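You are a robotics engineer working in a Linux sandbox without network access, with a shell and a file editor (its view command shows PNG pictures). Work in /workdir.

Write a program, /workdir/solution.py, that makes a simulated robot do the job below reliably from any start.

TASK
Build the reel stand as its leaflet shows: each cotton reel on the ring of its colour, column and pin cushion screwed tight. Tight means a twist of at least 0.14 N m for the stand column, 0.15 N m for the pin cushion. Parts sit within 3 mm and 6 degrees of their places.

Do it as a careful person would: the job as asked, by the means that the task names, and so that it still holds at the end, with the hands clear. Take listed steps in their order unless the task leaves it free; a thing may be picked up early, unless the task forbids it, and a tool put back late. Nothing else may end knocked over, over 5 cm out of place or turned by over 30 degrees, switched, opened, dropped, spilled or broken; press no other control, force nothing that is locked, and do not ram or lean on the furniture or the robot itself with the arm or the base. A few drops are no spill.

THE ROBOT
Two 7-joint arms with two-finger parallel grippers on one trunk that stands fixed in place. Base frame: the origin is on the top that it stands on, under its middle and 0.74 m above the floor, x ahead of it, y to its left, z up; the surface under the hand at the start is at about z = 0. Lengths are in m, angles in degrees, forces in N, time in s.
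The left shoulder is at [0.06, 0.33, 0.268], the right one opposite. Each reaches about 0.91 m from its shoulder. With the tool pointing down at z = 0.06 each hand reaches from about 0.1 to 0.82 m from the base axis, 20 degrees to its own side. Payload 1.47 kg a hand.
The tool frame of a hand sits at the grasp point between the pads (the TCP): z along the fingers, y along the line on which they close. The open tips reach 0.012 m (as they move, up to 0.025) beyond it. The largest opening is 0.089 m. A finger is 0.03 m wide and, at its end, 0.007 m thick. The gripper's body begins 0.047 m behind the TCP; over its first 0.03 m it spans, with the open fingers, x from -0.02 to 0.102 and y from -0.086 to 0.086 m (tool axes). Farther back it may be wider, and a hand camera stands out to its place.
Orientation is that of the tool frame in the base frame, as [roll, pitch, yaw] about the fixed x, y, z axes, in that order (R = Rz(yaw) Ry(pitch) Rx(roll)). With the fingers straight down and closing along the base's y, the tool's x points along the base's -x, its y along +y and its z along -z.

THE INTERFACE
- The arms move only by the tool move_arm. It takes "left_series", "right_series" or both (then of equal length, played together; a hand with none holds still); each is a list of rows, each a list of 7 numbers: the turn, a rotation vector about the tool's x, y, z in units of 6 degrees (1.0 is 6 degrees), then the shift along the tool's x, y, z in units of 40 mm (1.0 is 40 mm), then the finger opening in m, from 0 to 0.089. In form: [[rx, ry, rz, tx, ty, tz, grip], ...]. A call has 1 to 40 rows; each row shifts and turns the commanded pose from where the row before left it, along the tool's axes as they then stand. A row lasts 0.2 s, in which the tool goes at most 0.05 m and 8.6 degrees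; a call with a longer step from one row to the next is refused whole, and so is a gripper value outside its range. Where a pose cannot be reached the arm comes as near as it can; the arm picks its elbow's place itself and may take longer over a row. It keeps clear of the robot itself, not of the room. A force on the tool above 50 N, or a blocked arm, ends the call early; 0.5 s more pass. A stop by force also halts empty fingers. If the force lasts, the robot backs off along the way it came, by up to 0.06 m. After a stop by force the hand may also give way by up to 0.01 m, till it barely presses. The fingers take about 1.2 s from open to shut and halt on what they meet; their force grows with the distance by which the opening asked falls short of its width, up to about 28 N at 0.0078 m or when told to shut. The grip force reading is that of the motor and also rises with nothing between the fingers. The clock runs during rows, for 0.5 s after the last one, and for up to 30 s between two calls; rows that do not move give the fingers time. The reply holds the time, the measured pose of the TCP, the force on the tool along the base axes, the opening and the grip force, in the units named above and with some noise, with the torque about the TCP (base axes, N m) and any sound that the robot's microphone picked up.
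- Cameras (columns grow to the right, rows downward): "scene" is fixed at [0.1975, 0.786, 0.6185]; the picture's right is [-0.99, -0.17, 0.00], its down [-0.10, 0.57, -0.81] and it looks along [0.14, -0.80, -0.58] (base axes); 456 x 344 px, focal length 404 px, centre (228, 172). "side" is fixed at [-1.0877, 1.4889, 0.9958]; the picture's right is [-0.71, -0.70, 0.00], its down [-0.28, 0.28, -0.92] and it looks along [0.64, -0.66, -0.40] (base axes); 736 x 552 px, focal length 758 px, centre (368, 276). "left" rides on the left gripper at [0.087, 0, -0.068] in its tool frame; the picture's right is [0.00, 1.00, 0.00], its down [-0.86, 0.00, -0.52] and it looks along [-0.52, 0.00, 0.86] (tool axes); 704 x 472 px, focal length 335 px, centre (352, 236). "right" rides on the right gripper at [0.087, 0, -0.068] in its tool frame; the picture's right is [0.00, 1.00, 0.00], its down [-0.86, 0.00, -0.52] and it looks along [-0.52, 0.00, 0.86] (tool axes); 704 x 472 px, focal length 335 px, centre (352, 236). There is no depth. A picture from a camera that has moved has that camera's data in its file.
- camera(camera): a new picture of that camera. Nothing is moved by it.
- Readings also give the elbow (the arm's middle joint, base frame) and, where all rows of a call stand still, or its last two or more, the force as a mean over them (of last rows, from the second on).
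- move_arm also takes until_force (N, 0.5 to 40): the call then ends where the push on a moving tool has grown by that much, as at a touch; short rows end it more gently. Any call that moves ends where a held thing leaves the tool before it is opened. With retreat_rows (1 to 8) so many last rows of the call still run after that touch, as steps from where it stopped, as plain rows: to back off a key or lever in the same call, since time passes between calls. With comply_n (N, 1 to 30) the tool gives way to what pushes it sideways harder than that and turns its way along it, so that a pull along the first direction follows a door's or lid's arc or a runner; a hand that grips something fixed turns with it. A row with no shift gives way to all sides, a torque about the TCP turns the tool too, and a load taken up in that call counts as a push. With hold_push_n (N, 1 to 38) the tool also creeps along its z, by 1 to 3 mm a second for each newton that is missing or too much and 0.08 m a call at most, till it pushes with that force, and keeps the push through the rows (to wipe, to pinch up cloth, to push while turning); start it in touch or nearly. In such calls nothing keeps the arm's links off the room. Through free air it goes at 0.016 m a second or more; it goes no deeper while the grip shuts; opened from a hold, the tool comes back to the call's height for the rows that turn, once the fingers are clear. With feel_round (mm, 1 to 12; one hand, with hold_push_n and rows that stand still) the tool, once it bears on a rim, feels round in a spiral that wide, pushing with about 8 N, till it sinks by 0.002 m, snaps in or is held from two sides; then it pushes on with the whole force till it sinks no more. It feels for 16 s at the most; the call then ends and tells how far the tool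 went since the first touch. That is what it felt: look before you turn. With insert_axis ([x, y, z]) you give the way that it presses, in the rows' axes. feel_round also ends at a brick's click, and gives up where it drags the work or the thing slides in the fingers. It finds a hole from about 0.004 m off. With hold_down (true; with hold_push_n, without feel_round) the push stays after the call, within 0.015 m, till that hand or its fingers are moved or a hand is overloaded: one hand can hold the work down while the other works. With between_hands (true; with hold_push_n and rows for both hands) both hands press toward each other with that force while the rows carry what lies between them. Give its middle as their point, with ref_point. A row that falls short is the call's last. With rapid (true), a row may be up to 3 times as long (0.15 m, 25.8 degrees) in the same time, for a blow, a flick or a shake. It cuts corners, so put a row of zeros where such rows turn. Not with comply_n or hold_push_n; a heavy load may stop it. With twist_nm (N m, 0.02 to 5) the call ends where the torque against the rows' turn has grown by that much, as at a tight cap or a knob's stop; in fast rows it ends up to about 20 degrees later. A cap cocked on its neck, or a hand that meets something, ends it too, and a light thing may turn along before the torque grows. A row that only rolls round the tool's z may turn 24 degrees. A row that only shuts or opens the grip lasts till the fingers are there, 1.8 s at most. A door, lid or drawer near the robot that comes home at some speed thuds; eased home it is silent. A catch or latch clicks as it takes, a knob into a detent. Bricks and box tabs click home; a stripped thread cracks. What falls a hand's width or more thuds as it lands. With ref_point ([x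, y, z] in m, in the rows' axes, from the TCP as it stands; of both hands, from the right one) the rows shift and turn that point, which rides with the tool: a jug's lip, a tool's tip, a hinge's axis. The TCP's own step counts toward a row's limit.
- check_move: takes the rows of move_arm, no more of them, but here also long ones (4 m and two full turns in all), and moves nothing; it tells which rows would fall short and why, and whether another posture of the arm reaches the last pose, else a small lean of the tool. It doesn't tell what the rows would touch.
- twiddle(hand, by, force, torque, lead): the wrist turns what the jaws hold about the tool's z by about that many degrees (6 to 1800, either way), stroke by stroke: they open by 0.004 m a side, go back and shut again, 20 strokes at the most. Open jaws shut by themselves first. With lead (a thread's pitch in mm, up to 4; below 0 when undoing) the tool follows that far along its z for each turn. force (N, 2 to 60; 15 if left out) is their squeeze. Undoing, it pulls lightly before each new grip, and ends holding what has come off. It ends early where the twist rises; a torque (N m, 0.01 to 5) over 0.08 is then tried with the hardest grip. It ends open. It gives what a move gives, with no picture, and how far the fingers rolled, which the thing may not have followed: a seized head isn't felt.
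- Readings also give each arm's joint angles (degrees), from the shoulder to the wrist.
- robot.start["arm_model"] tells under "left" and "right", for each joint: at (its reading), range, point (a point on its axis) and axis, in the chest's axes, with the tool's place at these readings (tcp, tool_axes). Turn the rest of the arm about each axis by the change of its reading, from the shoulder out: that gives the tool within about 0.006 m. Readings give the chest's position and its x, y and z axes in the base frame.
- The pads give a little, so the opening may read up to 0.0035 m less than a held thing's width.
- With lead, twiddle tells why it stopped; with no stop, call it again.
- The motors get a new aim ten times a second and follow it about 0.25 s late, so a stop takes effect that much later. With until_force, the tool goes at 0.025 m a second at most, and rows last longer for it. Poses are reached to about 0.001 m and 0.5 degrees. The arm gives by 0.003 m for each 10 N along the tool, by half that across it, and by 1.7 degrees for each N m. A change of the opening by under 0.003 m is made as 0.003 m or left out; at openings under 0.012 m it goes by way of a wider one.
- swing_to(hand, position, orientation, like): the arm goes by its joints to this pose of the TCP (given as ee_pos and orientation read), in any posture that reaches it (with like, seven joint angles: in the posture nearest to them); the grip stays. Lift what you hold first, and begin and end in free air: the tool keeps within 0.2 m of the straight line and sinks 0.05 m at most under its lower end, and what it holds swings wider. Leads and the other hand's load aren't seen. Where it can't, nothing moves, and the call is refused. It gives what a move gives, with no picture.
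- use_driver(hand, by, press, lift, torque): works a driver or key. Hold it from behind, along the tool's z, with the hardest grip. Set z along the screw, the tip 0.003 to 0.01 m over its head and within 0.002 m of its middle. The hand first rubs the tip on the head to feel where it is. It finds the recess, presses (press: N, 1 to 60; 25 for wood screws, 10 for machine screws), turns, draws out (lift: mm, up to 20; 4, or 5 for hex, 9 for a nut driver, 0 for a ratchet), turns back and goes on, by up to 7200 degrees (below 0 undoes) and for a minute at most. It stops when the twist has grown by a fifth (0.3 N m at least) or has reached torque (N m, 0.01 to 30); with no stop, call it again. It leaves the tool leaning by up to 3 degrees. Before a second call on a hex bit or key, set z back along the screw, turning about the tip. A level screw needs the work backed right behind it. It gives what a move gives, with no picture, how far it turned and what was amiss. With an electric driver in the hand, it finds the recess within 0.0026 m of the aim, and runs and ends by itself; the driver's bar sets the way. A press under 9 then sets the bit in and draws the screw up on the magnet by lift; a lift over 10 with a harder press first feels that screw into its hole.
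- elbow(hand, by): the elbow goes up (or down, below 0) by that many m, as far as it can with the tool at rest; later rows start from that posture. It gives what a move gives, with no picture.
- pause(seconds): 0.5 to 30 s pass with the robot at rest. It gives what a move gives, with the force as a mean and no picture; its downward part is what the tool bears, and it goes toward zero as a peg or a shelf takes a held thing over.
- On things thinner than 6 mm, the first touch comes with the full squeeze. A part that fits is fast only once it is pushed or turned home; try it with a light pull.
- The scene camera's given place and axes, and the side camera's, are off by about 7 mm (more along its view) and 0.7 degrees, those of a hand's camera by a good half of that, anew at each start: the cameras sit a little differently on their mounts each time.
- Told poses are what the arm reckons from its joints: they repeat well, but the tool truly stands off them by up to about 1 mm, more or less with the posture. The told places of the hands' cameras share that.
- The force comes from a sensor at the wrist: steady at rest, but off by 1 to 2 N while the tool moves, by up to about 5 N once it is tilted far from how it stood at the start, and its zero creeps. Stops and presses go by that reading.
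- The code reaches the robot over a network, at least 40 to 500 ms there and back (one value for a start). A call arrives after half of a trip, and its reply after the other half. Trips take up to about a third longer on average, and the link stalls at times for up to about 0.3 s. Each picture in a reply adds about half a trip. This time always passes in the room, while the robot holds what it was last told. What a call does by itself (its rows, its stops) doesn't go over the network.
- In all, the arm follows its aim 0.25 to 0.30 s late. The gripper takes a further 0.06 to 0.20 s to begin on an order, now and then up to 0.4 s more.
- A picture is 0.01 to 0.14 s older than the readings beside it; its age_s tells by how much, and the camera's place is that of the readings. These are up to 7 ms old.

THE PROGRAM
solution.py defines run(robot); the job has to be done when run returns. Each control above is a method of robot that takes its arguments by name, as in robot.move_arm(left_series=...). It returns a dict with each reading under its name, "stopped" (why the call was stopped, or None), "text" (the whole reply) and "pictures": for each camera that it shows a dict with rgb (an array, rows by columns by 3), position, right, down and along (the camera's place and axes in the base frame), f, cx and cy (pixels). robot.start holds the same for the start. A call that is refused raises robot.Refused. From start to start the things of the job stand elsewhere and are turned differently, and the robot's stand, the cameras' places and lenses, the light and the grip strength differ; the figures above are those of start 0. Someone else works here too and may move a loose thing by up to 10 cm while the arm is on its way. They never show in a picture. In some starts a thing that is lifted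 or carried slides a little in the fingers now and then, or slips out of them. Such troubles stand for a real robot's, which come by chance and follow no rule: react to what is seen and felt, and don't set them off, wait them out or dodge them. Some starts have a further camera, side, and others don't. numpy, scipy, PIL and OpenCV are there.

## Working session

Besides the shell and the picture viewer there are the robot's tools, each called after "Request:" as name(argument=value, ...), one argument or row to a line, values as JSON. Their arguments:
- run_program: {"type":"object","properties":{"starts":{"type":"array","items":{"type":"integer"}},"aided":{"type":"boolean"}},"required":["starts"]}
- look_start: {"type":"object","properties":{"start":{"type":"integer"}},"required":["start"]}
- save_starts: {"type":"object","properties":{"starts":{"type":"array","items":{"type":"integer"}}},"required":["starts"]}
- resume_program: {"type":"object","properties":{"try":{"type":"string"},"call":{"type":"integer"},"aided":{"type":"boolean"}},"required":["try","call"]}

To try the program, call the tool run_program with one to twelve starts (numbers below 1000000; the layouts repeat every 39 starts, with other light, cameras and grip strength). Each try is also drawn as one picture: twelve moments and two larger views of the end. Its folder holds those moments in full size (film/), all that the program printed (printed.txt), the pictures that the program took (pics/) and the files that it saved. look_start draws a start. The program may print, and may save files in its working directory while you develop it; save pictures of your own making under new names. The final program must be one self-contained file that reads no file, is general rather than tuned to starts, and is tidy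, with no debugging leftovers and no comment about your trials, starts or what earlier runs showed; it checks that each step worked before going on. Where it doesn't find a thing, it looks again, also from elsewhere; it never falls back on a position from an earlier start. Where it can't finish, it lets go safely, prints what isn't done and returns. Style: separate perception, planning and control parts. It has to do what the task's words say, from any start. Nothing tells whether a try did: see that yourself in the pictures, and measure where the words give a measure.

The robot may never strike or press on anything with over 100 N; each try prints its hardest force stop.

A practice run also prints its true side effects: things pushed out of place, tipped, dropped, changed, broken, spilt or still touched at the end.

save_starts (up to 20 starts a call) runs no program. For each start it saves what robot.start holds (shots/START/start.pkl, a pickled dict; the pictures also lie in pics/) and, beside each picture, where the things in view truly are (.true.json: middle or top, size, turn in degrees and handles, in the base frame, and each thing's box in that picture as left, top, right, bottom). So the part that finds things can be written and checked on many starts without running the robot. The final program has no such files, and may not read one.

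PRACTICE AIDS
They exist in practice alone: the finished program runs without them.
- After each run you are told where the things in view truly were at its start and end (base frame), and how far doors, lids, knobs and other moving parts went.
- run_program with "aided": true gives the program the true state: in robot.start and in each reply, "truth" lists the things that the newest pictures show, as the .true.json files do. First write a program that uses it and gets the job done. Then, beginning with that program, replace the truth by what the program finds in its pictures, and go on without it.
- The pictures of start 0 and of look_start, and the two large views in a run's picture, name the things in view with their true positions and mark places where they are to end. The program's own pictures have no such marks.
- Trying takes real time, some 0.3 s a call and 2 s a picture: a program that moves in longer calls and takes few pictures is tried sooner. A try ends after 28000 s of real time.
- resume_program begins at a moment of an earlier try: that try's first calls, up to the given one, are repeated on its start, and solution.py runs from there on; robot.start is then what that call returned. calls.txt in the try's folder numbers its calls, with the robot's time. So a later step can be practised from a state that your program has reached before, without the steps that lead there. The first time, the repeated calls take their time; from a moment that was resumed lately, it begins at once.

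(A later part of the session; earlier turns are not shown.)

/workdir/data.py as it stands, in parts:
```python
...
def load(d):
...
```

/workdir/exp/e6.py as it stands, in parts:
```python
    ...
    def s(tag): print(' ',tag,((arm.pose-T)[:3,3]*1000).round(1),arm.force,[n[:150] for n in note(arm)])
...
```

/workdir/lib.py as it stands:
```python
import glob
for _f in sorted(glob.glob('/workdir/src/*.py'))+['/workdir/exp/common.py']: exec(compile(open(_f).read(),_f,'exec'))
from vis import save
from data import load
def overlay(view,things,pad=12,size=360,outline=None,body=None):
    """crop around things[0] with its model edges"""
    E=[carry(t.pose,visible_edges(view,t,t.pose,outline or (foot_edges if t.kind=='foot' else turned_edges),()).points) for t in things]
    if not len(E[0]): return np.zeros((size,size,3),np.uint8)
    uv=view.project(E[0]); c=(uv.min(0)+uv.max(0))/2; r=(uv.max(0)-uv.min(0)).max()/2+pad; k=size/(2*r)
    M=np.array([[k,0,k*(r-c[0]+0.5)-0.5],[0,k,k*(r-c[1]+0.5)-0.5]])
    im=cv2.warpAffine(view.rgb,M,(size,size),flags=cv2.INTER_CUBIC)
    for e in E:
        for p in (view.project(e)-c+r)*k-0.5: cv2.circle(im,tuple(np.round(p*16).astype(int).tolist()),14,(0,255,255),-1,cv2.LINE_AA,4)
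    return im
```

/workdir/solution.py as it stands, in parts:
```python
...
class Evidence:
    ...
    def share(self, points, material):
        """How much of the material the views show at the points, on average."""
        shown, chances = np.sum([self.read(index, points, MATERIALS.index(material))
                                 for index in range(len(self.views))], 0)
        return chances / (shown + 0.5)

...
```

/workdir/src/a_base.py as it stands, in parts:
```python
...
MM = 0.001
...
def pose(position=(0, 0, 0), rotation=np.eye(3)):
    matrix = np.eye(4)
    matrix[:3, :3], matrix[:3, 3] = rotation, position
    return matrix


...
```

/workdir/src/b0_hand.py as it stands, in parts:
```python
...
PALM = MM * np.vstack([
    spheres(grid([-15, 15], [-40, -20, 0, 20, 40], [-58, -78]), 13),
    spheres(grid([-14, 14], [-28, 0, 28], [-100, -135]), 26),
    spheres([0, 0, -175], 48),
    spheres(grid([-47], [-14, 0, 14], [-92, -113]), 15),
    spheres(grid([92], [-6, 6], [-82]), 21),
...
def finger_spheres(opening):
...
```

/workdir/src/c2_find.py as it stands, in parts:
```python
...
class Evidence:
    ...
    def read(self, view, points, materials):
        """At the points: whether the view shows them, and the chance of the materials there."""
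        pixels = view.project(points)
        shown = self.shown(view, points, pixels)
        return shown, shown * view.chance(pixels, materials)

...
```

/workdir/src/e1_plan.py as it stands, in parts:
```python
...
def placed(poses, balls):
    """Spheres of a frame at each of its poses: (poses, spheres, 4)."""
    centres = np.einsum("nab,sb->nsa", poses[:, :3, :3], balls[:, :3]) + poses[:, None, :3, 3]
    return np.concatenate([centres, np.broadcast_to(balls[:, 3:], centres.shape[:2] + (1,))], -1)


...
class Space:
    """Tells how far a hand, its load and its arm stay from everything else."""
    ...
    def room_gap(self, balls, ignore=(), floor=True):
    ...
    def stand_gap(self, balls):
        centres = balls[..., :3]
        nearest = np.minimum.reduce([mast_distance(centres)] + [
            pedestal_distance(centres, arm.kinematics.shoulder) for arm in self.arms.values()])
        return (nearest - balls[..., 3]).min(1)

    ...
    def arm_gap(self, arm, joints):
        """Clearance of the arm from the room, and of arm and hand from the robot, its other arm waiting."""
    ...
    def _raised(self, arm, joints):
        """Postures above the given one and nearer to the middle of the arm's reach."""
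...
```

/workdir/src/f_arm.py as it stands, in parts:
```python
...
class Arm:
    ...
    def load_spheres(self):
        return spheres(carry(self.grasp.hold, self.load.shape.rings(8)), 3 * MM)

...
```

```bash
cd /workdir && cat src/c0_view.py src/c1_edges.py
```

```text
# =============================================================================
# Perception: pictures and the materials in them
# =============================================================================

# A colour is (log red/green, log blue/green, log brightness). Sheen and shade spread a material
# along a line in the first two: its pale end, its pure end, the line's width, the range of
# brightness and how common the material is.
COLOUR_LINES = {
    "wood": ((0.12, -0.16), (0.29, -0.45), 0.035, (4.1, 5.5), 1.0),
    "red": ((0.24, 0.05), (0.93, 0.03), 0.06, (3.5, 5.4), 0.7),
    "yellow": ((0.13, -0.36), (0.18, -0.91), 0.04, (3.8, 5.4), 0.5),
    "green": ((-0.19, -0.15), (-0.40, -0.38), 0.045, (3.4, 5.0), 0.4),
    "blue": ((-0.16, 0.22), (-0.34, 0.43), 0.035, (3.5, 5.2), 0.4),
    "purple": ((0.06, 0.16), (0.31, 0.45), 0.05, (3.4, 5.2), 0.4),
    "dark": ((0.17, -0.06), (0.37, -0.27), 0.04, (3.4, 4.8), 1.0),
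    "grey": ((-0.01, 0.01), (0.03, -0.04), 0.028, (4.0, 5.6), 0.5),
    "hole": ((-0.05, 0.05), (0.25, -0.25), 0.12, (2.0, 3.2), 2.0),
    "table": ((-0.08, 0.02), (-0.17, -0.09), 0.025, (3.9, 5.4), 2.0),
    "felt": ((-0.05, 0.08), (-0.11, 0.15), 0.02, (3.9, 5.4), 2.0),
}
MATERIALS = tuple(COLOUR_LINES)


class Palette:
    """A table of how likely each material is for each colour."""

    LOW, CELL, COUNT = np.float32([-0.7, -1.2, 2.0]), np.float32([0.0125, 0.0125, 0.25]), (150, 150, 15)

    def __init__(self):
        colours = self.LOW + (grid(*map(np.arange, self.COUNT)) + 0.5) * self.CELL
        noise = 1.2 * np.exp(-colours[:, 2])
        densities = []
        for pale, pure, width, (dim, bright), share in COLOUR_LINES.values():
            width = np.hypot(width, noise)
            off = rod_distance(colours[:, :2], pale, pure, 0) / width
            beyond = np.maximum(0, np.maximum(dim - colours[:, 2], colours[:, 2] - bright)) / 0.2
            area = width * (2.5 * width + np.linalg.norm(np.subtract(pure, pale)))
            densities.append(share / area * (1 + (off ** 2 + beyond ** 2) / 8) ** -5)
        total = np.sum(densities, 0) + 0.3
        self.chances = np.float32(np.transpose(densities) / total[:, None])
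        self.log_density = np.log(total)

    def cells(self, colours):
        cells = np.clip(((colours - self.LOW) / self.CELL).astype(np.int32), 0, np.int32(self.COUNT) - 1)
        return (cells[..., 0] * self.COUNT[1] + cells[..., 1]) * self.COUNT[2] + cells[..., 2]

    def cast_of(self, colours):
        """The colour cast whose removal makes the colours most like the known materials."""
        cast = np.zeros(3)
        for step in (0.02, 0.004):
            casts = cast + step * grid(np.arange(-9, 10), np.arange(-9, 10), [0])
            cast = casts[np.argmax([self.log_density[self.cells(colours - each)].mean() for each in casts])]
        return np.float32(cast)


PALETTE = Palette()


@dataclass(eq=False)
class Camera:
    """What is known of a hand's camera."""
    mount: np.ndarray = field(default_factory=CAMERA_MOUNT.copy)
    cast: np.ndarray = field(default_factory=lambda: np.zeros(3, np.float32))


class View:
    """One picture from a hand's camera."""

    def __init__(self, picture, camera, tool, opening, robot_hulls=()):
        self.camera, self.tool, self.opening, self.robot_hulls = camera, tool, opening, list(robot_hulls)
        self.focal, self.centre = picture["f"], np.array([picture["cx"], picture["cy"]])
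        self.rgb = picture["rgb"]
        self.size = np.array(self.rgb.shape[1::-1])
        smooth = cv2.GaussianBlur(self.rgb.astype(np.float32), (0, 0), 0.7)
        self.colours = smooth @ np.float32([[0.33, 1.2, 0.6], [0.33, -1.2, 0.6], [0.33, 0, -1.2]])
        self.slant = self._slant()
        self.classify()

    def _slant(self):
        """At each pixel the cosine and sine of twice the direction across an edge, fading where there is none."""
        soft = cv2.GaussianBlur(self.colours, (0, 0), 0.8)
        across, down = (cv2.Sobel(soft, cv2.CV_32F, *order, scale=1 / 8) for order in ((1, 0), (0, 1)))
        doubled = np.dstack([(across ** 2 - down ** 2).sum(-1), (2 * across * down).sum(-1)])
        return cv2.GaussianBlur(doubled / ((across ** 2 + down ** 2).sum(-1, keepdims=True) + 4.0 ** 2), (0, 0), 0.7)

    def log_colours(self):
        logs = np.log(cv2.GaussianBlur(self.rgb.astype(np.float32), (0, 0), 0.9) + 8)
        return logs @ np.float32([[1, 0, 1 / 3], [-1, -1, 1 / 3], [0, 1, 1 / 3]])

    def classify(self):
        self.cells = PALETTE.cells(self.log_colours() - self.camera.cast)

    @property
    def pose(self):
        return self.tool @ self.camera.mount

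    @property
    def eye(self):
        return self.pose[:3, 3]

    def project(self, points):
        local = carry(inverse(self.pose), points)
        return self.focal * local[..., :2] / np.maximum(local[..., 2:], MM) + self.centre

    def colours_at(self, pixels):
        return cv2.remap(self.colours, np.float32(pixels - 0.5), None, cv2.INTER_LINEAR,
                         borderMode=cv2.BORDER_REPLICATE)

    def lookup(self, image, pixels):
        columns, rows = (np.clip(pixels[..., k], 0, self.size[k] - 1).astype(np.intp) for k in (0, 1))
        return image[rows, columns]

    def chance(self, pixels, material):
        return PALETTE.chances[self.lookup(self.cells, pixels), material]

    def sees(self, points, occluders=()):
        """Which points lie in the picture, hidden neither by the fingers nor by the occluders."""
        pixels = self.project(points)
        seen = ((pixels > 4) & (pixels < self.size - 4)).all(-1)
        local, eye = carry(inverse(self.tool), points), self.camera.mount[:3, 3]
        for low, high in finger_boxes(self.opening):
            seen &= ~ray_hits_box(eye, local, low, high)
        eye = self.eye
        for thing in occluders:
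            if seen.any():
                seen[seen] = ~thing.hides(eye, points[seen])
        return seen

    def finger_hulls(self):
        return [carry(self.tool, grid(*box.T)) for box in finger_boxes(self.opening)]

    def clear_of(self, hulls):
        """Mask of the pixels that show none of these convex bodies."""
        mask = np.zeros(self.size[::-1], np.uint8)
        mask[2:-2, 2:-2] = 1
        for corners in hulls:
            corners = corners[carry(inverse(self.pose), corners)[:, 2] > 10 * MM]
            if len(corners) > 2:
                outline = cv2.convexHull(np.int32(np.clip(self.project(corners), -9000, 9000)))
                cv2.fillConvexPoly(mask, outline, 0)
        return cv2.erode(mask, np.ones((3, 3), np.uint8))


def balance_colours(camera, views):
    colours = np.vstack([view.log_colours()[5:view.size[1] * 6 // 10:13, 5::17].reshape(-1, 3) for view in views])
    camera.cast = PALETTE.cast_of(colours)
    for view in views:
        view.classify()
# =============================================================================
# Perception: fitting a thing's outline to the edges in pictures
# =============================================================================

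@dataclass
class Edges:
    """Points of a thing where a picture should show an edge."""
    points: np.ndarray
    tangents: np.ndarray
    inward: np.ndarray
    material: np.ndarray

    def __getitem__(self, keep):
        return Edges(*(values[keep] for values in vars(self).values()))

    @staticmethod
    def join(pieces):
        return Edges(*(np.concatenate(values) for values in zip(*(vars(piece).values() for piece in pieces))))


def spokes(radius, spacing):
    angles = np.linspace(0, 2 * np.pi, int(np.clip(2 * np.pi * radius / spacing, 12, 120)), endpoint=False)
    return np.column_stack([np.cos(angles), np.sin(angles), 0 * angles])


def circle_edges(centre, radius, material, spacing=3 * MM):
    out = spokes(radius, spacing)
    return Edges(centre + radius * out, np.cross(UP, out), -out, np.full(len(out), MATERIALS.index(material)))


def turned_edges(part, eye, spacing=2 * MM):
    """Silhouette, rims and material borders of a turned part, seen from a point of its own frame."""
    shape, pieces = part.shape, []
    corners, runs, normals = shape.outline, shape.runs, shape.normals
    materials = [MATERIALS.index(name) for name in part.materials]
    off_axis, azimuth = max(np.hypot(eye[0], eye[1]), 1e-6), np.arctan2(eye[1], eye[0])
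    for k, (radius, height) in enumerate(corners):
        if normals[k, 0] > 0.1:
            count = max(1, int(np.linalg.norm(runs[k]) / spacing))
            r, h = (corners[k] + (np.arange(count)[:, None] + 0.5) / count * runs[k]).T
            cosine = (r - normals[k, 1] / normals[k, 0] * (eye[2] - h)) / off_axis
            r, h, swing = r[abs(cosine) < 1], h[abs(cosine) < 1], np.arccos(cosine[abs(cosine) < 1])
            for side in (-1, 1):
                out = np.column_stack([np.cos(azimuth + side * swing), np.sin(azimuth + side * swing), 0 * r])
                pieces.append(Edges(r[:, None] * out + h[:, None] * UP, unit(runs[k, 0] * out + runs[k, 1] * UP),
                                    -normals[k, 0] * out - normals[k, 1] * UP, np.full(len(r), materials[k])))
        if radius > 0:
            out = spokes(radius, spacing)
            points = radius * out + height * UP
            below, above = (((n[0] * out + n[1] * UP) * (eye - points)).sum(1) > 0 for n in normals[[k - 1, k]])
            ridge = runs[k] @ normals[k - 1] < -0.7 * np.linalg.norm(runs[k])
            keep = below | above if ridge or materials[k - 1] != materials[k] else below ^ above
            use_above = above & ~(below & (materials[k - 1] < materials[k]))
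            into = np.where(use_above[:, None], runs[k], -runs[k - 1])
            pieces.append(Edges(points, np.cross(UP, out), unit(into[:, :1] * out + into[:, 1:] * UP),
                                np.where(use_above, materials[k], materials[k - 1]))[keep])
    edges = Edges.join(pieces)
    ray = edges.points[:, None] + np.geomspace(MM, 2 * shape.bound, 20)[:, None] * unit(eye - edges.points)[:, None]
    return edges[shape.distance(ray).min(1) > -0.5 * MM]


def foot_edges(_foot, _eye):
    return Edges.join([circle_edges(ring_place(colour), RING_RADIUS, colour) for colour in COLOURS])


def stand_edges(fitted):
    """The outline of the foot with these parts on it."""
    def outline(foot, eye):
        pieces = [foot_edges(foot, eye)]
        for part in fitted:
            edges = turned_edges(part, eye - part.seat[:3, 3], 3 * MM)
            pieces.append(replace(edges, points=edges.points + part.seat[:3, 3]))
        return Edges.join(pieces)

    return outline


def polygon_edges(corners, material):
    corners = np.asarray(corners, float)
    return Edges.join([line_edges(start, end, unit(corners.mean(0) - (start + end) / 2), material)
                       for start, end in zip(corners, np.roll(corners, -1, 0))])


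def rectangle(half_x, half_y, z):
    return np.array([[-1, -1, 1], [1, -1, 1], [1, 1, 1], [-1, 1, 1]]) * [half_x, half_y, z]


def board_edges(_board, _eye):
    return polygon_edges(rectangle(*(BOARD_SIZE[:2] / 2 - BOARD_FRAME), BOARD_SIZE[2]), "felt")


def block_edges(_block, _eye):
    return polygon_edges(rectangle(*(BLOCK_SIZE[:2] / 2), BLOCK_SIZE[2]), "wood")


def leaflet_edges(_leaflet, _eye):
    return polygon_edges(LEAFLET_FACE, "grey")


def line_edges(start, end, inward, material, spacing=5 * MM):
    points = np.linspace(start, end, int(np.linalg.norm(np.subtract(end, start)) / spacing) + 2)[1:-1]
    return Edges(points, np.tile(unit(np.subtract(end, start)), (len(points), 1)),
                 np.tile(inward, (len(points), 1)), np.full(len(points), MATERIALS.index(material)))


def find_edges(view, body, edges, reach):
    """Search across each expected edge, up to reach pixels: its normal, offset and strength."""
    points = carry(body, edges.points)
    pixels = view.project(points)
    along = unit(view.project(points + 0.1 * MM * edges.tangents @ body[:3, :3].T) - pixels)
    normals = along @ [[0, 1], [-1, 0]]
    inward = view.project(points + 0.1 * MM * edges.inward @ body[:3, :3].T) - pixels
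    normals *= np.where((normals * inward).sum(1, keepdims=True) > 0, -1, 1)
    step = 0.5 if reach <= 4 else 1.0
    half = int(2 / step)
    offsets = np.arange(-reach - 2, reach + 2 + step / 2, step)
    probes = pixels[:, None] + offsets[:, None] * normals[:, None]
    colours = sum(view.colours_at(probes + k * along[:, None]) for k in (-1, 0, 1)) / 3
    chances = view.chance(probes, edges.material[:, None])
    count = len(offsets) - 2 * half

    def fall(values, span):
        return sum(values[:, half - k:half - k + count] - values[:, half + k:half + k + count]
                   for k in range(1, span + 1)) / span

    contrast = np.linalg.norm(fall(colours, half // 2), axis=-1)
    offsets = offsets[half:-half]
    merit = np.sqrt(contrast) * (0.35 + fall(chances, half)) * np.exp(-0.5 * (offsets / reach) ** 2)
    peaks = np.zeros_like(contrast, bool)
    peaks[:, 1:-1] = (contrast[:, 1:-1] >= contrast[:, :-2]) & (contrast[:, 1:-1] > contrast[:, 2:])
    best = np.clip(np.where(peaks, merit, -1).argmax(1), 1, count - 2)
    rows = np.arange(len(best))
    before, here, after = (contrast[rows, best + k] for k in (-1, 0, 1))
    fine = np.clip(0.5 * (before - after) / np.minimum(before - 2 * here + after, -1e-6), -0.5, 0.5)
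    strength = np.clip(merit[rows, best] / 4, 0, 1) * peaks[rows, best]
    return normals, offsets[best] + step * fine, strength


def visible_edges(view, thing, body, outline, occluders):
    eye = carry(inverse(body), view.eye)
    edges = outline(thing, eye)
    return edges[view.sees(carry(body, edges.points), occluders)]


def edge_equations(view, body, edges, reach):
    """Pixel offsets to the edges found, their weights, and their derivatives by body and camera."""
    normals, offsets, strength = find_edges(view, body, edges, reach)
    local = carry(inverse(view.pose) @ body, edges.points)
    by_point = view.focal / local[:, 2:] * np.column_stack([normals, -(normals * local[:, :2]).sum(1) / local[:, 2]])
    in_body = by_point @ (view.pose[:3, :3].T @ body[:3, :3])
    by_body = np.hstack([in_body, np.cross(edges.points, in_body)])
    by_camera = -np.hstack([by_point, np.cross(local, by_point)])
    return offsets, strength, by_body, by_camera


@dataclass
class Fit:
    pose: np.ndarray
    support: float
    count: int


def fit_outline(views, thing, outline, spread, reaches=(8, 5, 3, 2, 2), occluders=(), camera=None):
    """Move a thing until its outline lies on the edges in the views.

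    spread is how far it may be off: six figures in its own axes, in mm and degrees.
    With a camera, that camera's mount is corrected along with it."""
    units = np.repeat([MM, np.radians(1)], 3)
    sigma = np.concatenate([np.maximum(spread, 1e-3) * units, np.repeat([8, 0.7], 3) * units])[:12 if camera else 6]
    body, total = thing.pose, np.zeros(len(sigma))
    views = [view for view in views if not isinstance(thing, Part) or view.sees(thing.hull()).any()]
    for reach in reaches:
        seen = [(view, visible_edges(view, thing, body, outline, occluders)) for view in views]
        rows = [edge_equations(view, body, edges, reach) for view, edges in seen if len(edges.points)]
        if not rows:
            return Fit(body, 0.0, 0)
        offsets, strength, by_body, by_camera = (np.concatenate(column) for column in zip(*rows))
        jacobian = np.hstack([by_body, by_camera]) if camera else by_body
        step = np.zeros(len(sigma))
        for scale in np.geomspace(reach, max(0.5, reach / 5), 6):
            weights = 0.5 * strength / (1 + ((offsets - jacobian @ step) / scale) ** 2) ** 2
            step = np.linalg.solve((jacobian.T * weights) @ jacobian + np.diag(sigma ** -2),
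                                   (jacobian.T * weights) @ offsets - total / sigma ** 2)
        total += step
        body = nudged(body, step[:6])
        if camera:
            camera.mount = nudged(camera.mount, step[6:])
    support = strength * (np.abs(offsets - jacobian @ step) < 0.9)
    return Fit(body, float(support.mean()), len(support))
```

```bash
cd /workdir && cat src/c2_find.py src/c3_parts.py
```

```text
# =============================================================================
# Perception: finding the board, the block, the leaflet and the foot
# =============================================================================

TABLE_AREA = np.array([[-0.06, -0.70], [0.72, 0.66]])


class Evidence:
    """Views, less the pixels that show the robot or things that are known already."""

    def __init__(self, views, known=()):
        self.views, hulls = list(views), [thing.hull() for thing in known]
        self.masks = {view: view.clear_of(view.finger_hulls() + view.robot_hulls + hulls) for view in self.views}

    def shown(self, view, points, pixels):
        return view.lookup(self.masks[view], pixels)

    def read(self, view, points, materials):
        """At the points: whether the view shows them, and the chance of the materials there."""
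        pixels = view.project(points)
        shown = self.shown(view, points, pixels)
        return shown, shown * view.chance(pixels, materials)

    def read_edges(self, view, points, tangents):
        """At the points: whether the view shows them, and how clearly an edge runs along the tangents."""
        pixels = view.project(points)
        shown = self.shown(view, points, pixels)
        x, y = np.moveaxis(unit(view.project(points + MM * tangents) - pixels), -1, 0)
        slant = view.lookup(view.slant, pixels)
        return shown, shown * (slant[..., 0] * (y * y - x * x) - slant[..., 1] * 2 * x * y)

    def showing(self, point, radius):
        """The views that may show something within the radius of the point."""
        around = point + radius * np.vstack([np.zeros(3), np.eye(3), -np.eye(3)])
        return [view for view in self.views if self.shown(view, around, view.project(around)).any()]

    def peaks(self, material, height, size, area, count):
        """Places in the area where the views agree on a patch of the material."""
        cell = 4 * MM
        xs, ys = (np.arange(low, high, cell) for low, high in area.T)
        points = grid(xs, ys, [height])
        shown, chances = np.sum([self.read(view, points, MATERIALS.index(material)) for view in self.views], 0)
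        patches = ndimage.gaussian_filter((chances / (shown + 0.5)).reshape(len(xs), len(ys)), 0.7 * size / cell)
        tops = ((patches == ndimage.maximum_filter(patches, 7)) * patches).ravel()
        order = np.argsort(-tops)[:count]
        return points[order[tops[order] > 0.04]]


class LayeredEvidence(Evidence):
    """Views in which known things hide only what lies behind them; slower, but right amid other things."""

    def __init__(self, views, known=()):
        self.views, self.known = list(views), list(known)

    def shown(self, view, points, pixels):
        return view.sees(points.reshape(-1, 3), self.known).reshape(points.shape[:-1])


def climb(score, starts, spread, rounds=6, tries=40):
    """Improve each start by ever smaller random steps; the best figures of all, and their score."""
    random = np.random.default_rng(0)
    starts = np.array(starts, float)
    for k in range(rounds):
        steps = random.normal(size=(len(starts), tries, starts.shape[1])) * spread * 0.62 ** k
        steps[:, 0] = 0
        candidates = starts[:, None] + steps
        scores = score(candidates.reshape(-1, starts.shape[1])).reshape(len(starts), tries)
        starts, best = candidates[np.arange(len(starts)), scores.argmax(1)], scores.max(1)
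        keep = np.argsort(-best)[:max(2, len(starts) // 2)]
        starts, best = starts[keep], best[keep]
    return starts[0], float(best[0])


def find_pattern(evidence, pattern, starts, spread):
    """The level pose in which a pattern best explains the views; starts are x, y, z and turn."""
    points, materials, weights = (np.concatenate(column) for column in zip(*(
        (spots, np.full(len(spots), MATERIALS.index(name)), np.full(len(spots), weight / len(spots)))
        for spots, name, weight in pattern)))

    def score(figures):
        turns = Rotation.from_euler("z", figures[:, 3:], degrees=True).as_matrix()
        world = figures[:, None, :3] + points @ turns.transpose(0, 2, 1)
        shown, chances = np.sum([evidence.read(view, world, materials) for view in evidence.views], 0)
        return chances @ weights / (shown @ np.maximum(weights, 0) + 0.25)

    starts = np.array(starts, float)
    if not len(starts):
        return pose(), 0.0
    best, quality = climb(score, starts[np.argsort(-score(starts))[:6]], spread, rounds=7)
    return pose(best[:3], turn(UP, best[3])), quality


def border(corners, spacing):
    return np.vstack([np.linspace(start, end, int(np.linalg.norm(end - start) / spacing) + 1, endpoint=False)
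                      for start, end in zip(corners, np.roll(corners, -1, 0))])


def find_board(evidence):
    half = BOARD_SIZE[:2] / 2
    pattern = [(border(rectangle(*(half - inset), BOARD_SIZE[2]), 0.04), name, weight) for inset, name, weight in
               ((0.012, "felt", 0.5), (0.05, "felt", 0.5), (-0.004, "felt", -0.5))]
    spots = evidence.peaks("felt", BOARD_SIZE[2], 0.12, TABLE_AREA, 1)
    starts = [(x + dx, y + dy, 0, yaw) for x, y, _ in spots
              for dx, dy, yaw in grid([-0.03, 0, 0.03], np.linspace(-0.15, 0.15, 11), range(-30, 31, 6))]
    place, quality = find_pattern(evidence, pattern, starts, [0.015, 0.02, 0, 3])
    return Box(place, BOARD_SIZE), quality


def find_block(evidence, board):
    half, top = BLOCK_SIZE[:2] / 2, BLOCK_SIZE[2]
    pattern = [(border(rectangle(*(half - 4 * MM), top), 0.012), "wood", 0.6),
               (grid([0], PIN_SPACING * np.arange(-2, 3), top + np.array([0.015, 0.03, 0.045])), "wood", 0.4),
               (border(rectangle(*(half + 6 * MM), top), 0.016), "wood", -0.5)]
    starts = [(x, y + dy, BOARD_SIZE[2], bearing(board.pose[:3, 0]))
              for x, y, _ in evidence.peaks("wood", BOARD_SIZE[2] + top, 0.03, TABLE_AREA, 4)
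              for dy in np.linspace(-0.06, 0.06, 7)]
    place, quality = find_pattern(evidence, pattern, starts, [0.01, 0.015, 0, 3])
    return Box(place, BLOCK_SIZE), quality


def find_leaflet(evidence, board):
    def on_face(across, up):
        return np.array([LEAFLET_FACE[0] * [1, 0, 1] + y * EY + s * unit(LEAFLET_FACE[3] - LEAFLET_FACE[0])
                         for y, s in grid(across, up)])

    half = LEAFLET_SIZE[1] / 2
    along, rising = np.linspace(-half + 0.01, half - 0.01, 21), np.linspace(0.01, 0.12, 8)
    pattern = [(on_face(along, [0.005, 0.014]), "grey", 0.6), (on_face([0.006 - half, half - 0.006], rising), "grey", 0.4),
               (on_face(along, [-0.008]), "grey", -0.5), (on_face([-0.008 - half, half + 0.008], rising), "grey", -0.4)]
    starts = [(*carry(board.pose, [BOARD_SIZE[0] / 2 + x, y, 0]), bearing(board.pose[:3, 0]))
              for x, y in grid(np.arange(0, 0.12, 0.01), np.arange(-0.2, 0.21, 0.02))]
    place, quality = find_pattern(evidence, pattern, starts, [0.008, 0.015, 0, 3])
    return Leaflet(place), quality


def find_foot(evidence, area=TABLE_AREA):
    ring = spokes(1, 0.8)
    pattern = [(ring_place(colour) + 0.7 * RING_RADIUS * ring, colour, 0.14) for colour in COLOURS]
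    pattern.append((0.025 * ring + FOOT_TOP * UP, "dark", 0.3))
    starts = [(*(spot - turn(UP, yaw) @ ring_place(colour))[:2], BOARD_SIZE[2], yaw) for colour in ("yellow", "red", "blue")
              for spot in evidence.peaks(colour, BOARD_SIZE[2] + FOOT_TOP, 0.012, area, 3) for yaw in range(0, 360, 10)]
    place, quality = find_pattern(evidence, pattern, starts, [0.005, 0.005, 0.002, 5])
    return Part("foot", place), quality
# =============================================================================
# Perception: finding the small parts, on the table, on the stand and in the hand
# =============================================================================

REST_TILTS = {"column": (90, 0), "pin": (90,), "reel": (0, 90, 60), "thimble": (0, 90, 130, 180),
              "dish": (0, 180), "cushion": (0, 70, 165)}
# The material by which a part is first spotted, the height at which, and the size of its patch.
TELLTALES = {"column": ("dark", 0.020, 0.014), "pin": ("wood", 0.009, 0.005), "reel": ("thread", 0.025, 0.010),
             "thimble": ("grey", 0.016, 0.006), "dish": ("wood", 0.015, 0.024), "cushion": ("red", 0.034, 0.016)}


class Looks:
    """For each angle between a part's axis and the eye: points that show it, points just beside it, and its edges."""

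    STEP, INSIDE, BESIDE, EDGES = 5, 64, 24, 64

    def __init__(self, kind):
        part = Part(kind, pose(), COLOURS[0])
        self.shape = part.shape
        towards = [np.array([np.sin(a), 0, np.cos(a)]) for a in np.radians(np.arange(0, 181, self.STEP))]
        self.points, self.segments = map(np.array, zip(*map(self._surface, towards)))
        self.weights = np.repeat([1 / self.INSIDE, -0.6 / self.BESIDE], [self.INSIDE, self.BESIDE])
        outlines = [turned_edges(part, self.shape.middle + 0.2 * toward, MM) for toward in towards]
        counts = np.array([len(edges.points) for edges in outlines])
        outlines = [edges[np.linspace(0, count - 1, self.EDGES).astype(int)] for edges, count in zip(outlines, counts)]
        self.edge_points = np.array([edges.points - self.shape.middle for edges in outlines])
        self.edge_tangents = np.array([edges.tangents for edges in outlines])
        self.edge_lengths = counts / counts.mean()

    def _surface(self, toward):
        shape = self.shape
        spread = (np.arange(1000)[:, None] * [0.7548777, 0.5698403]) % 1 * 2 - 1
        half = np.array([shape.radius, shape.radius * abs(toward[2]) + shape.height / 2 * toward[0]]) + 6 * MM
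        probe = (spread * half) @ [EY, np.cross(toward, EY)] + shape.bound * toward
        nearest, least = probe.copy(), np.full(len(probe), np.inf)
        for _ in range(24):
            distance = shape.distance(probe + shape.middle)
            nearer = (distance < least) & (least > 0.3 * MM)
            nearest[nearer], least[nearer] = probe[nearer], distance[nearer]
            probe = probe - np.maximum(distance, 0.3 * MM)[:, None] * toward
        chosen = nearest[np.concatenate([np.resize(np.flatnonzero(least <= 0.3 * MM), self.INSIDE),
                                         np.resize(np.flatnonzero((least > 2 * MM) & (least < 6 * MM)), self.BESIDE)])]
        section = np.column_stack([np.hypot(chosen[:, 0], chosen[:, 1]), chosen[:, 2] + shape.middle[2]])
        return chosen, np.argmin([rod_distance(section, corner, corner + run, 0)
                                  for corner, run in zip(shape.outline, shape.runs)], 0)

    def facing(self, eye, middles, axes):
        """For parts with these middles and axes: which of the looks the eye sees, and in what axes."""
        toward = unit(eye - middles)
        cosine = (toward * axes).sum(1)
        side = unit(toward - cosine[:, None] * axes + 1e-9)
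        angles = np.round(np.degrees(np.arccos(np.clip(cosine, -1, 1))) / self.STEP).astype(int)
        return angles, np.stack([side, np.cross(axes, side), axes], 1)


LOOKS = {kind: Looks(kind) for kind in FITTINGS}


def match_terms(evidence, part, middles, axes):
    """For each place of the part: how well the materials agree, how well the edges, and in how many views."""
    looks = LOOKS[part.kind]
    materials = np.array([MATERIALS.index(name) for name in part.materials])[looks.segments]
    colour, coloured, edge, edged = np.zeros((4, len(middles)))
    for view in evidence.showing(middles.mean(0), part.shape.bound + np.ptp(middles, axis=0).max() / 2):
        angles, frames = looks.facing(view.eye, middles, axes)
        shown, chances = evidence.read(view, middles[:, None] + looks.points[angles] @ frames, materials[angles])
        colour += chances @ looks.weights
        coloured += shown @ np.maximum(looks.weights, 0)
        shown, clearness = evidence.read_edges(view, middles[:, None] + looks.edge_points[angles] @ frames,
                                               looks.edge_tangents[angles] @ frames)
        edge += shown.mean(1) * 0.25 + (clearness - 0.25 * shown).mean(1) * looks.edge_lengths[angles]
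        edged += shown.mean(1)
    return colour / (coloured + 0.2), edge / (edged + 0.2), coloured


def match_part(evidence, part, middles, axes):
    colour, edge, _ = match_terms(evidence, part, middles, axes)
    return (colour + edge) / 2


def judge(views, part, others):
    """How well the views bear out the part where it is thought to be, from 0 to 1."""
    return float(match_part(LayeredEvidence(views, others), part, part.middle[None], part.axis[None])[0])


def thread_colour(views, reel, others):
    """The colour of a reel's thread, and its share of all the votes."""
    looks, evidence, votes = LOOKS["reel"], LayeredEvidence(views, others), np.full(len(COLOURS), 1e-6)
    for view in views:
        (angle,), (frame,) = looks.facing(view.eye, reel.middle[None], reel.axis[None])
        thread = (np.array(reel.shape.materials)[looks.segments[angle]] == "thread") & (looks.weights > 0)
        points = reel.middle + looks.points[angle, thread] @ frame
        votes += [evidence.read(view, points, MATERIALS.index(colour))[1].sum() for colour in COLOURS]
    return COLOURS[votes.argmax()], votes.max() / (votes.sum() + 2)


def resting(shape, scene, figures):
    """Middles and axes of a shape that lies on the floor; figures are x, y, azimuth and tilt."""
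    azimuth, tilt = np.radians(figures[:, 2:].T)
    axes = np.column_stack([np.sin(tilt) * np.cos(azimuth), np.sin(tilt) * np.sin(azimuth), np.cos(tilt)])
    across = np.column_stack([-np.sin(azimuth), np.cos(azimuth), 0 * tilt])
    rims = (shape.rings(8) - shape.middle) @ np.stack([np.cross(across, axes), across, axes], 1)
    rims[..., :2] += figures[:, None, :2]
    return np.column_stack([figures[:, :2], (scene.floor(rims) - rims[..., 2]).max(1)]), axes


def centred(shape, middle, axis):
    return pose(middle - shape.middle[2] * axis, axes_along(axis))


def rest_pose(shape, scene, spot, azimuth, tilt):
    (middle,), (axis,) = resting(shape, scene, np.array([[*spot[:2], azimuth, tilt]], float))
    return centred(shape, middle, axis)


def rest_near(evidence, scene, part, spot, tilt, reach):
    """The best way for the part to rest near the spot at about that tilt, and its match."""
    starts = [(*spot[:2], azimuth, tilt) for azimuth in range(0, 360, 45 if tilt % 180 else 120)]
    best, score = climb(lambda figures: match_part(evidence, part, *resting(part.shape, scene, figures)),
                        starts, [reach, reach, 22, 6 if tilt % 180 or part.kind == "dish" else 0], rounds=7)
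    return rest_pose(part.shape, scene, best[:2], *best[2:]), score


def hovering(scene, part):
    """How far the part's lowest point is above the floor."""
    rims = carry(part.pose, part.shape.rings(24))
    return float((rims[:, 2] - scene.floor(rims)).min())


def polished(views, part, guess, others, spread=(3, 3, 3, 8, 8, 0)):
    """A copy of the part with its outline fitted from a guess, and how well the views bear it out."""
    trial = replace(part, pose=guess)
    trial.pose = fit_outline(views, trial, turned_edges, spread, (5, 3, 2, 2), others).pose
    return trial, judge(views, trial, others)


def clashes(part, others):
    """Whether the part would take up the room of another thing."""
    core = np.array([part.at(share * part.shape.height) for share in (0.25, 0.5, 0.75)])
    return any(other.distance(core).min() < 0 or (isinstance(other, Part) and other.kind == part.kind
               and np.linalg.norm(other.middle - part.middle) < 1.4 * part.shape.radius) for other in others)


def find_part(views, scene, part, area=TABLE_AREA, hints=()):
    """The pose in which a loose part best explains the views, and how well, from 0 to 1."""
    others, (material, height, size) = scene.things(but=[part]), TELLTALES[part.kind]
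    evidence = Evidence(views, [thing for thing in others if thing is not scene.foot or part.kind == "column"]
                        + (scene.frame() if part.kind == "pin" else []))
    spots = [*hints, *evidence.peaks(part.colour if material == "thread" else material, height, size, area, 4)]
    guesses = []
    for k, spot in enumerate(spots):
        if all(np.linalg.norm((spot - earlier)[:2]) > size for earlier in spots[:k]):
            guesses += [rest_near(evidence, scene, part, spot, tilt, 0.6 * size + 2 * MM) for tilt in REST_TILTS[part.kind]]
        if guesses and max(score for _, score in guesses) > 0.6:
            break
    guesses = [guess for guess, _ in sorted(guesses, key=lambda each: -each[1])[:4]]
    if part.kind == "column" and guesses:
        guesses.append(pose(carry(guesses[0], COLUMN_BODY * UP), axes_along(-guesses[0][:3, 2])))
    results = [(part.pose, 0.0)]
    for guess in guesses:
        trial, score = polished(views, part, guess, others)
        in_the_open = match_terms(evidence, trial, trial.middle[None], trial.axis[None])[2] > 0.3
        if in_the_open and not clashes(trial, others):
            results.append((trial.pose, score - 0.02 * max(0, abs(hovering(scene, trial)) / MM - 2.5)))
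    return max(results, key=lambda result: result[1])


def find_on_mates(views, scene, part):
    """The same for a part that sits on or over its seat, or for a pin in the block."""
    fitting, others = FITTINGS[part.kind], scene.things(but=[part])
    guesses = [scene.seat(part, raised) for raised in np.arange(0, fitting.entry + MM, 5 * MM)]
    if part.kind == "pin":
        guesses += [place for place in scene.pin_places() if not any(
            separation(place, pose(pin.pose[:3, 3]))[0] < 0.01 for pin in scene.all("pin") if pin is not part)]
    guesses = sorted(guesses, key=lambda guess: -judge(views, replace(part, pose=guess), others))[:2]
    trial, score = max((polished(views, part, guess, others, (1, 1, 3, 3, 3, 0)) for guess in guesses),
                       key=lambda result: result[1])
    return trial.pose, score


def find_in_hand(view, part, hold):
    """How a held part lies in the tool frame now, and how well the view bears that out."""
    pinch = pose([0, 0, fingertip_reach(view.opening) - 10 * MM])
    down = -UP @ view.tool[:3, :3] * [1, 0, 1]
    results = []
    for slide, swivel in grid([0, 4, 9], [0, -6, 6, -16, 16]):
        guess = shifted(pinch @ pose(rotation=turn(EY, swivel)) @ inverse(pinch) @ hold, slide * MM * down)
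        trial, score = polished([view], part, view.tool @ guess, (), (2, 1, 1.5, 1, 4 if swivel else 0.2, 0))
        results.append((inverse(view.tool) @ trial.pose, score, score - 0.02 * bool(swivel) - 0.002 * slide))
    return max(results, key=lambda result: result[2])[:2]


def straightened(scene, part):
    """The part's pose, without the small tilt that cannot be there if it stands on a level floor."""
    level = np.ptp(scene.floor(carry(part.pose, 0.5 * part.shape.radius * spokes(1, 1)))) < MM
    stands = level and part.tilt < (3 if part.kind == "dish" else 8) and hovering(scene, part) < 3 * MM
    return centred(part.shape, part.middle, UP) if stands and not scene.stored(part) else part.pose


def judge_foot(views, scene):
    return fit_outline(views, scene.foot, foot_edges, [1, 1, 1, 0.5, 0.5, 1], (3, 2), scene.stand()[1:]).support
```

View /workdir/start0/pics/000_scene.png

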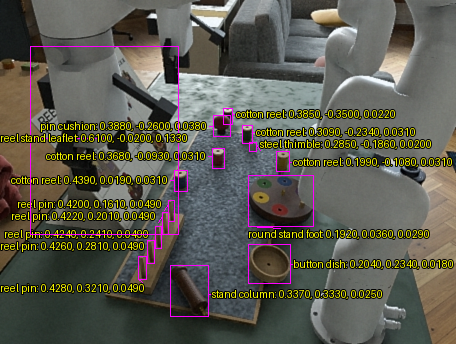

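```bash
cd /workdir && export OMP_NUM_THREADS=1 OPENBLAS_NUM_THREADS=1 && cat > dbg_way.py <<'EOF'
from dry import *
_way=Space.way
def terms(sp,arm,start,end):
    span=np.abs(end-start).max(); share=np.linspace(0,1,int(span/0.06)+3); joints=start+share[:,None]*(end-start)
    tools=arm.kinematics.tools(joints)
    balls=placed(tools,np.vstack([finger_spheres(arm.opening),PALM]+([arm.load_spheres()] if arm.load else [])))
    g=[sp.room_gap(balls,[arm.load]),sp.stand_gap(balls),sp.arm_gap(arm,joints)+15*MM]
    margin=np.minimum(25*MM,0.06*span*np.minimum(share,1-share))
    line=tools[0,:3,3]+share[:,None]*(tools[-1,:3,3]-tools[0,:3,3])
    return 'span %.2f gaps %s at %s stray %.3f sink %.3f'%(span,[round(float((x-margin).min()),3) for x in g],[round(share[(x-margin).argmin()],2) for x in g],np.linalg.norm(tools[:,:3,3]-line,axis=1).max(),min(tools[0,2,3],tools[-1,2,3])-tools[:,2,3].min())
def way(s,arm,goal,barred=()):
    w=_way(s,arm,goal,barred)
    if w is None:
        print('NOWAY',arm.name,arm.load and arm.load.name,'from',arm.pose[:3,3],np.degrees(arm.joints).round(),'to',arm.kinematics.tools(goal)[0][:3,3],np.degrees(goal).round())
        print('    direct',terms(s,arm,arm.joints,goal))
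        for r in s._raised(arm,arm.joints)[1:2]: print('    up',terms(s,arm,arm.joints,r))
        for r2 in s._raised(arm,goal)[1:2]: print('    down',terms(s,arm,r2,goal)); print('    across',terms(s,arm,r,r2))
    return w
Space.way=way
src=open('dry.py').read().split("if __name__=='__main__':")[1]
exec('if 1:'+src)
EOF
timeout 500 python3 dbg_way.py 0 2>&1 | head -70
```

```text
layout 0 shift [ 0.046 -0.006  0.   ]
   plan column [0.337  0.333  0.0249] 91 -> 0 left cost 4.8 lean 38 t 7.6
NOWAY right None from [0.204  0.2434 0.0889] [ 44.  38.  39.  97. -28.  54.   4.] to [0.2121 0.2387 0.0889] [ 51.  34.  29.  98. -21.  52.  59.]
    direct span 0.96 gaps [0.013, 0.004, -0.001] at [np.float64(0.44), np.float64(0.5), np.float64(0.56)] stray 0.002 sink 0.002
    up span 0.31 gaps [0.039, 0.036, -0.068] at [np.float64(0.0), np.float64(0.57), np.float64(1.0)] stray 0.006 sink 0.000
    down span 0.32 gaps [0.041, 0.045, -0.068] at [np.float64(1.0), np.float64(0.57), np.float64(0.0)] stray 0.006 sink 0.000
    across span 0.97 gaps [0.181, 0.004, -0.092] at [np.float64(0.5), np.float64(0.5), np.float64(0.56)] stray 0.002 sink 0.002
   plan dish [0.204  0.234  0.0176] 12 -> 0 right cost 3.2 lean 14 t 8.8
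NOWAY right dish from [0.2587 0.2393 0.0894] [62. 34. 10. 93. -7. 53. 15.] to [0.24   0.03   0.2544] [ 63. -14.   0. 127.   0.  67.   3.]
    direct span 0.84 gaps [0.04, 0.105, -0.032] at [np.float64(0.56), np.float64(0.0), np.float64(0.5)] stray 0.026 sink 0.000
    up span 0.34 gaps [0.055, 0.097, -0.034] at [np.float64(0.0), np.float64(0.57), np.float64(1.0)] stray 0.005 sink 0.000
    down span 0.41 gaps [0.084, 0.185, 0.038] at [np.float64(1.0), np.float64(1.0), np.float64(0.38)] stray 0.007 sink 0.000
    across span 0.70 gaps [0.151, 0.105, -0.05] at [np.float64(0.31), np.float64(0.0), np.float64(0.15)] stray 0.020 sink 0.000
Setback with the dish: there is no free way for the arm.
NOWAY right dish from [0.2587 0.2393 0.22  ] [62. 27. 11. 83. -5. 71. 14.] to [0.2587 0.2393 0.0894] [ 70.  34.   1.  93.  -1.  53. -19.]
    direct span 0.57 gaps [0.055, 0.087, -0.031] at [np.float64(1.0), np.float64(0.45), np.float64(0.0)] stray 0.005 sink 0.000
    up span 0.51 gaps [0.186, 0.091, -0.052] at [np.float64(0.0), np.float64(0.5), np.float64(0.7)] stray 0.009 sink 0.000
    down span 0.34 gaps [0.055, 0.1, -0.035] at [np.float64(1.0), np.float64(0.43), np.float64(0.0)] stray 0.005 sink 0.000
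    across span 0.57 gaps [0.195, 0.086, -0.058] at [np.float64(1.0), np.float64(0.55), np.float64(0.36)] stray 0.009 sink 0.000
NOWAY right dish from [0.2587 0.2393 0.22  ] [62. 27. 11. 83. -5. 71. 14.] to [0.2587 0.2393 0.0894] [65. 34.  7. 93. -5. 53. 44.]
    direct span 0.52 gaps [0.055, 0.093, -0.031] at [np.float64(1.0), np.float64(0.5), np.float64(0.0)] stray 0.005 sink 0.000
    up span 0.51 gaps [0.186, 0.091, -0.052] at [np.float64(0.0), np.float64(0.5), np.float64(0.7)] stray 0.009 sink 0.000
    down span 0.34 gaps [0.055, 0.101, -0.034] at [np.float64(1.0), np.float64(0.57), np.float64(0.0)] stray 0.005 sink 0.000
    across span 0.51 gaps [0.195, 0.094, -0.054] at [np.float64(1.0), np.float64(0.5), np.float64(0.3)] stray 0.008 sink 0.000
NOWAY right None from [0.2587 0.2393 0.22  ] [62. 27. 12. 83. -5. 71. 14.] to [0.2633 0.2473 0.1201] [ 57.  34.  17.  90. -11.  57.  18.]
    direct span 0.25 gaps [0.032, 0.071, -0.031] at [np.float64(1.0), np.float64(0.5), np.float64(0.0)] stray 0.003 sink 0.000
    up span 0.51 gaps [0.198, 0.065, -0.052] at [np.float64(0.0), np.float64(0.4), np.float64(0.7)] stray 0.009 sink 0.000
    down span 0.35 gaps [0.032, 0.069, -0.031] at [np.float64(1.0), np.float64(0.43), np.float64(0.14)] stray 0.006 sink 0.000
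    across span 0.39 gaps [0.234, 0.077, -0.048] at [np.float64(1.0), np.float64(0.88), np.float64(0.38)] stray 0.005 sink 0.000
NOWAY right None from [0.2587 0.2393 0.22  ] [62. 27. 12. 83. -5. 71. 14.] to [0.2668 0.2439 0.1201] [60. 33. 13. 91. -9. 57. 46.]
    direct span 0.56 gaps [0.031, 0.071, -0.031] at [np.float64(1.0), np.float64(0.45), np.float64(0.0)] stray 0.003 sink 0.000
    up span 0.51 gaps [0.198, 0.065, -0.052] at [np.float64(0.0), np.float64(0.4), np.float64(0.7)] stray 0.009 sink 0.000
    down span 0.35 gaps [0.031, 0.097, -0.031] at [np.float64(1.0), np.float64(0.43), np.float64(0.14)] stray 0.006 sink 0.000
    across span 0.54 gaps [0.237, 0.085, -0.053] at [np.float64(1.0), np.float64(0.5), np.float64(0.5)] stray 0.005 sink 0.000
NOWAY right None from [0.2587 0.2393 0.22  ] [62. 27. 12. 83. -5. 71. 14.] to [0.2587 0.2486 0.1201] [ 60.  33.  13.  90.  -8.  56. -14.]
    direct span 0.49 gaps [0.037, 0.061, -0.031] at [np.float64(1.0), np.float64(0.5), np.float64(0.0)] stray 0.003 sink 0.000
    up span 0.51 gaps [0.198, 0.065, -0.052] at [np.float64(0.0), np.float64(0.4), np.float64(0.7)] stray 0.009 sink 0.000
    down span 0.35 gaps [0.037, 0.071, -0.033] at [np.float64(1.0), np.float64(0.43), np.float64(0.14)] stray 0.006 sink 0.000
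    across span 0.50 gaps [0.235, 0.074, -0.053] at [np.float64(1.0), np.float64(0.7), np.float64(0.5)] stray 0.005 sink 0.000
NOWAY right None from [0.2587 0.2393 0.22  ] [62. 27. 12. 83. -5. 71. 14.] to [0.2681 0.2393 0.1201] [ 50.  35.  26.  91. -18.  58.  81.]
    direct span 1.17 gaps [0.03, 0.07, -0.031] at [np.float64(0.81), np.float64(0.33), np.float64(0.1)] stray 0.006 sink 0.000
    up span 0.51 gaps [0.198, 0.065, -0.052] at [np.float64(0.0), np.float64(0.4), np.float64(0.7)] stray 0.009 sink 0.000
    down span 0.34 gaps [0.032, 0.101, -0.029] at [np.float64(1.0), np.float64(0.43), np.float64(0.14)] stray 0.006 sink 0.000
    across span 1.13 gaps [0.238, 0.092, -0.058] at [np.float64(1.0), np.float64(0.4), np.float64(0.35)] stray 0.008 sink 0.000
NOWAY right None from [0.2587 0.2393 0.22  ] [62. 27. 12. 83. -5. 71. 14.] to [0.2633 0.2473 0.1201] [ 57.  34.  17.  90. -11.  57.  18.]
    direct span 0.25 gaps [0.032, 0.071, -0.031] at [np.float64(1.0), np.float64(0.5), np.float64(0.0)] stray 0.003 sink 0.000
    up span 0.51 gaps [0.198, 0.065, -0.052] at [np.float64(0.0), np.float64(0.4), np.float64(0.7)] stray 0.009 sink 0.000
    down span 0.35 gaps [0.032, 0.069, -0.031] at [np.float64(1.0), np.float64(0.43), np.float64(0.14)] stray 0.006 sink 0.000
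    across span 0.39 gaps [0.234, 0.077, -0.048] at [np.float64(1.0), np.float64(0.88), np.float64(0.38)] stray 0.005 sink 0.000
NOWAY right None from [0.2587 0.2393 0.22  ] [62. 27. 12. 83. -5. 71. 14.] to [0.2668 0.2439 0.1201] [60. 33. 13. 91. -9. 57. 46.]
    direct span 0.56 gaps [0.031, 0.071, -0.031] at [np.float64(1.0), np.float64(0.45), np.float64(0.0)] stray 0.003 sink 0.000
    up span 0.51 gaps [0.198, 0.065, -0.052] at [np.float64(0.0), np.float64(0.4), np.float64(0.7)] stray 0.009 sink 0.000
    down span 0.35 gaps [0.031, 0.097, -0.031] at [np.float64(1.0), np.float64(0.43), np.float64(0.14)] stray 0.006 sink 0.000
    across span 0.54 gaps [0.237, 0.085, -0.053] at [np.float64(1.0), np.float64(0.5), np.float64(0.5)] stray 0.005 sink 0.000
NOWAY right None from [0.2587 0.2393 0.22  ] [62. 27. 12. 83. -5. 71. 14.] to [0.2587 0.2486 0.1201] [ 60.  33.  13.  90.  -8.  56. -14.]
    direct span 0.49 gaps [0.037, 0.061, -0.031] at [np.float64(1.0), np.float64(0.5), np.float64(0.0)] stray 0.003 sink 0.000
    up span 0.51 gaps [0.198, 0.065, -0.052] at [np.float64(0.0), np.float64(0.4), np.float64(0.7)] stray 0.009 sink 0.000
    down span 0.35 gaps [0.037, 0.071, -0.033] at [np.float64(1.0), np.float64(0.43), np.float64(0.14)] stray 0.006 sink 0.000
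    across span 0.50 gaps [0.235, 0.074, -0.053] at [np.float64(1.0), np.float64(0.7), np.float64(0.5)] stray 0.005 sink 0.000
NOWAY right None from [0.2587 0.2393 0.22  ] [62. 27. 12. 83. -5. 71. 14.] to [0.2681 0.2393 0.1201] [ 50.  35.  26.  91. -18.  58.  81.]
    direct span 1.17 gaps [0.03, 0.07, -0.031] at [np.float64(0.81), np.float64(0.33), np.float64(0.1)] stray 0.006 sink 0.000
    up span 0.51 gaps [0.198, 0.065, -0.052] at [np.float64(0.0), np.float64(0.4), np.float64(0.7)] stray 0.009 sink 0.000
    down span 0.34 gaps [0.032, 0.101, -0.029] at [np.float64(1.0), np.float64(0.43), np.float64(0.14)] stray 0.006 sink 0.000
    across span 1.13 gaps [0.238, 0.092, -0.058] at [np.float64(1.0), np.float64(0.4), np.float64(0.35)] stray 0.008 sink 0.000
NOWAY right None from [0.2587 0.2393 0.22  ] [62. 27. 12. 83. -5. 71. 14.] to [ 0.3  -0.54  0.32] [-96. -43.  37. 129.  25.  88. 143.]
    direct span 2.75 gaps [0.098, 0.076, -0.031] at [np.float64(0.32), np.float64(0.0), np.float64(0.0)] stray 0.250 sink 0.000
    up span 0.51 gaps [0.198, 0.065, -0.052] at [np.float64(0.0), np.float64(0.4), np.float64(0.7)] stray 0.009 sink 0.000
    down span 0.49 gaps [0.307, 0.174, 0.145] at [np.float64(1.0), np.float64(1.0), np.float64(1.0)] stray 0.008 sink 0.000
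    across span 2.85 gaps [0.169, 0.117, -0.033] at [np.float64(0.41), np.float64(0.0), np.float64(0.0)] stray 0.258 sink 0.000
NOWAY right None from [0.2587 0.2393 0.22  ] [62. 27. 12. 83. -5. 71. 14.] to [ 0.3  -0.54  0.32] [-96. -43.  37. 129.  25.  88. 143.]
```

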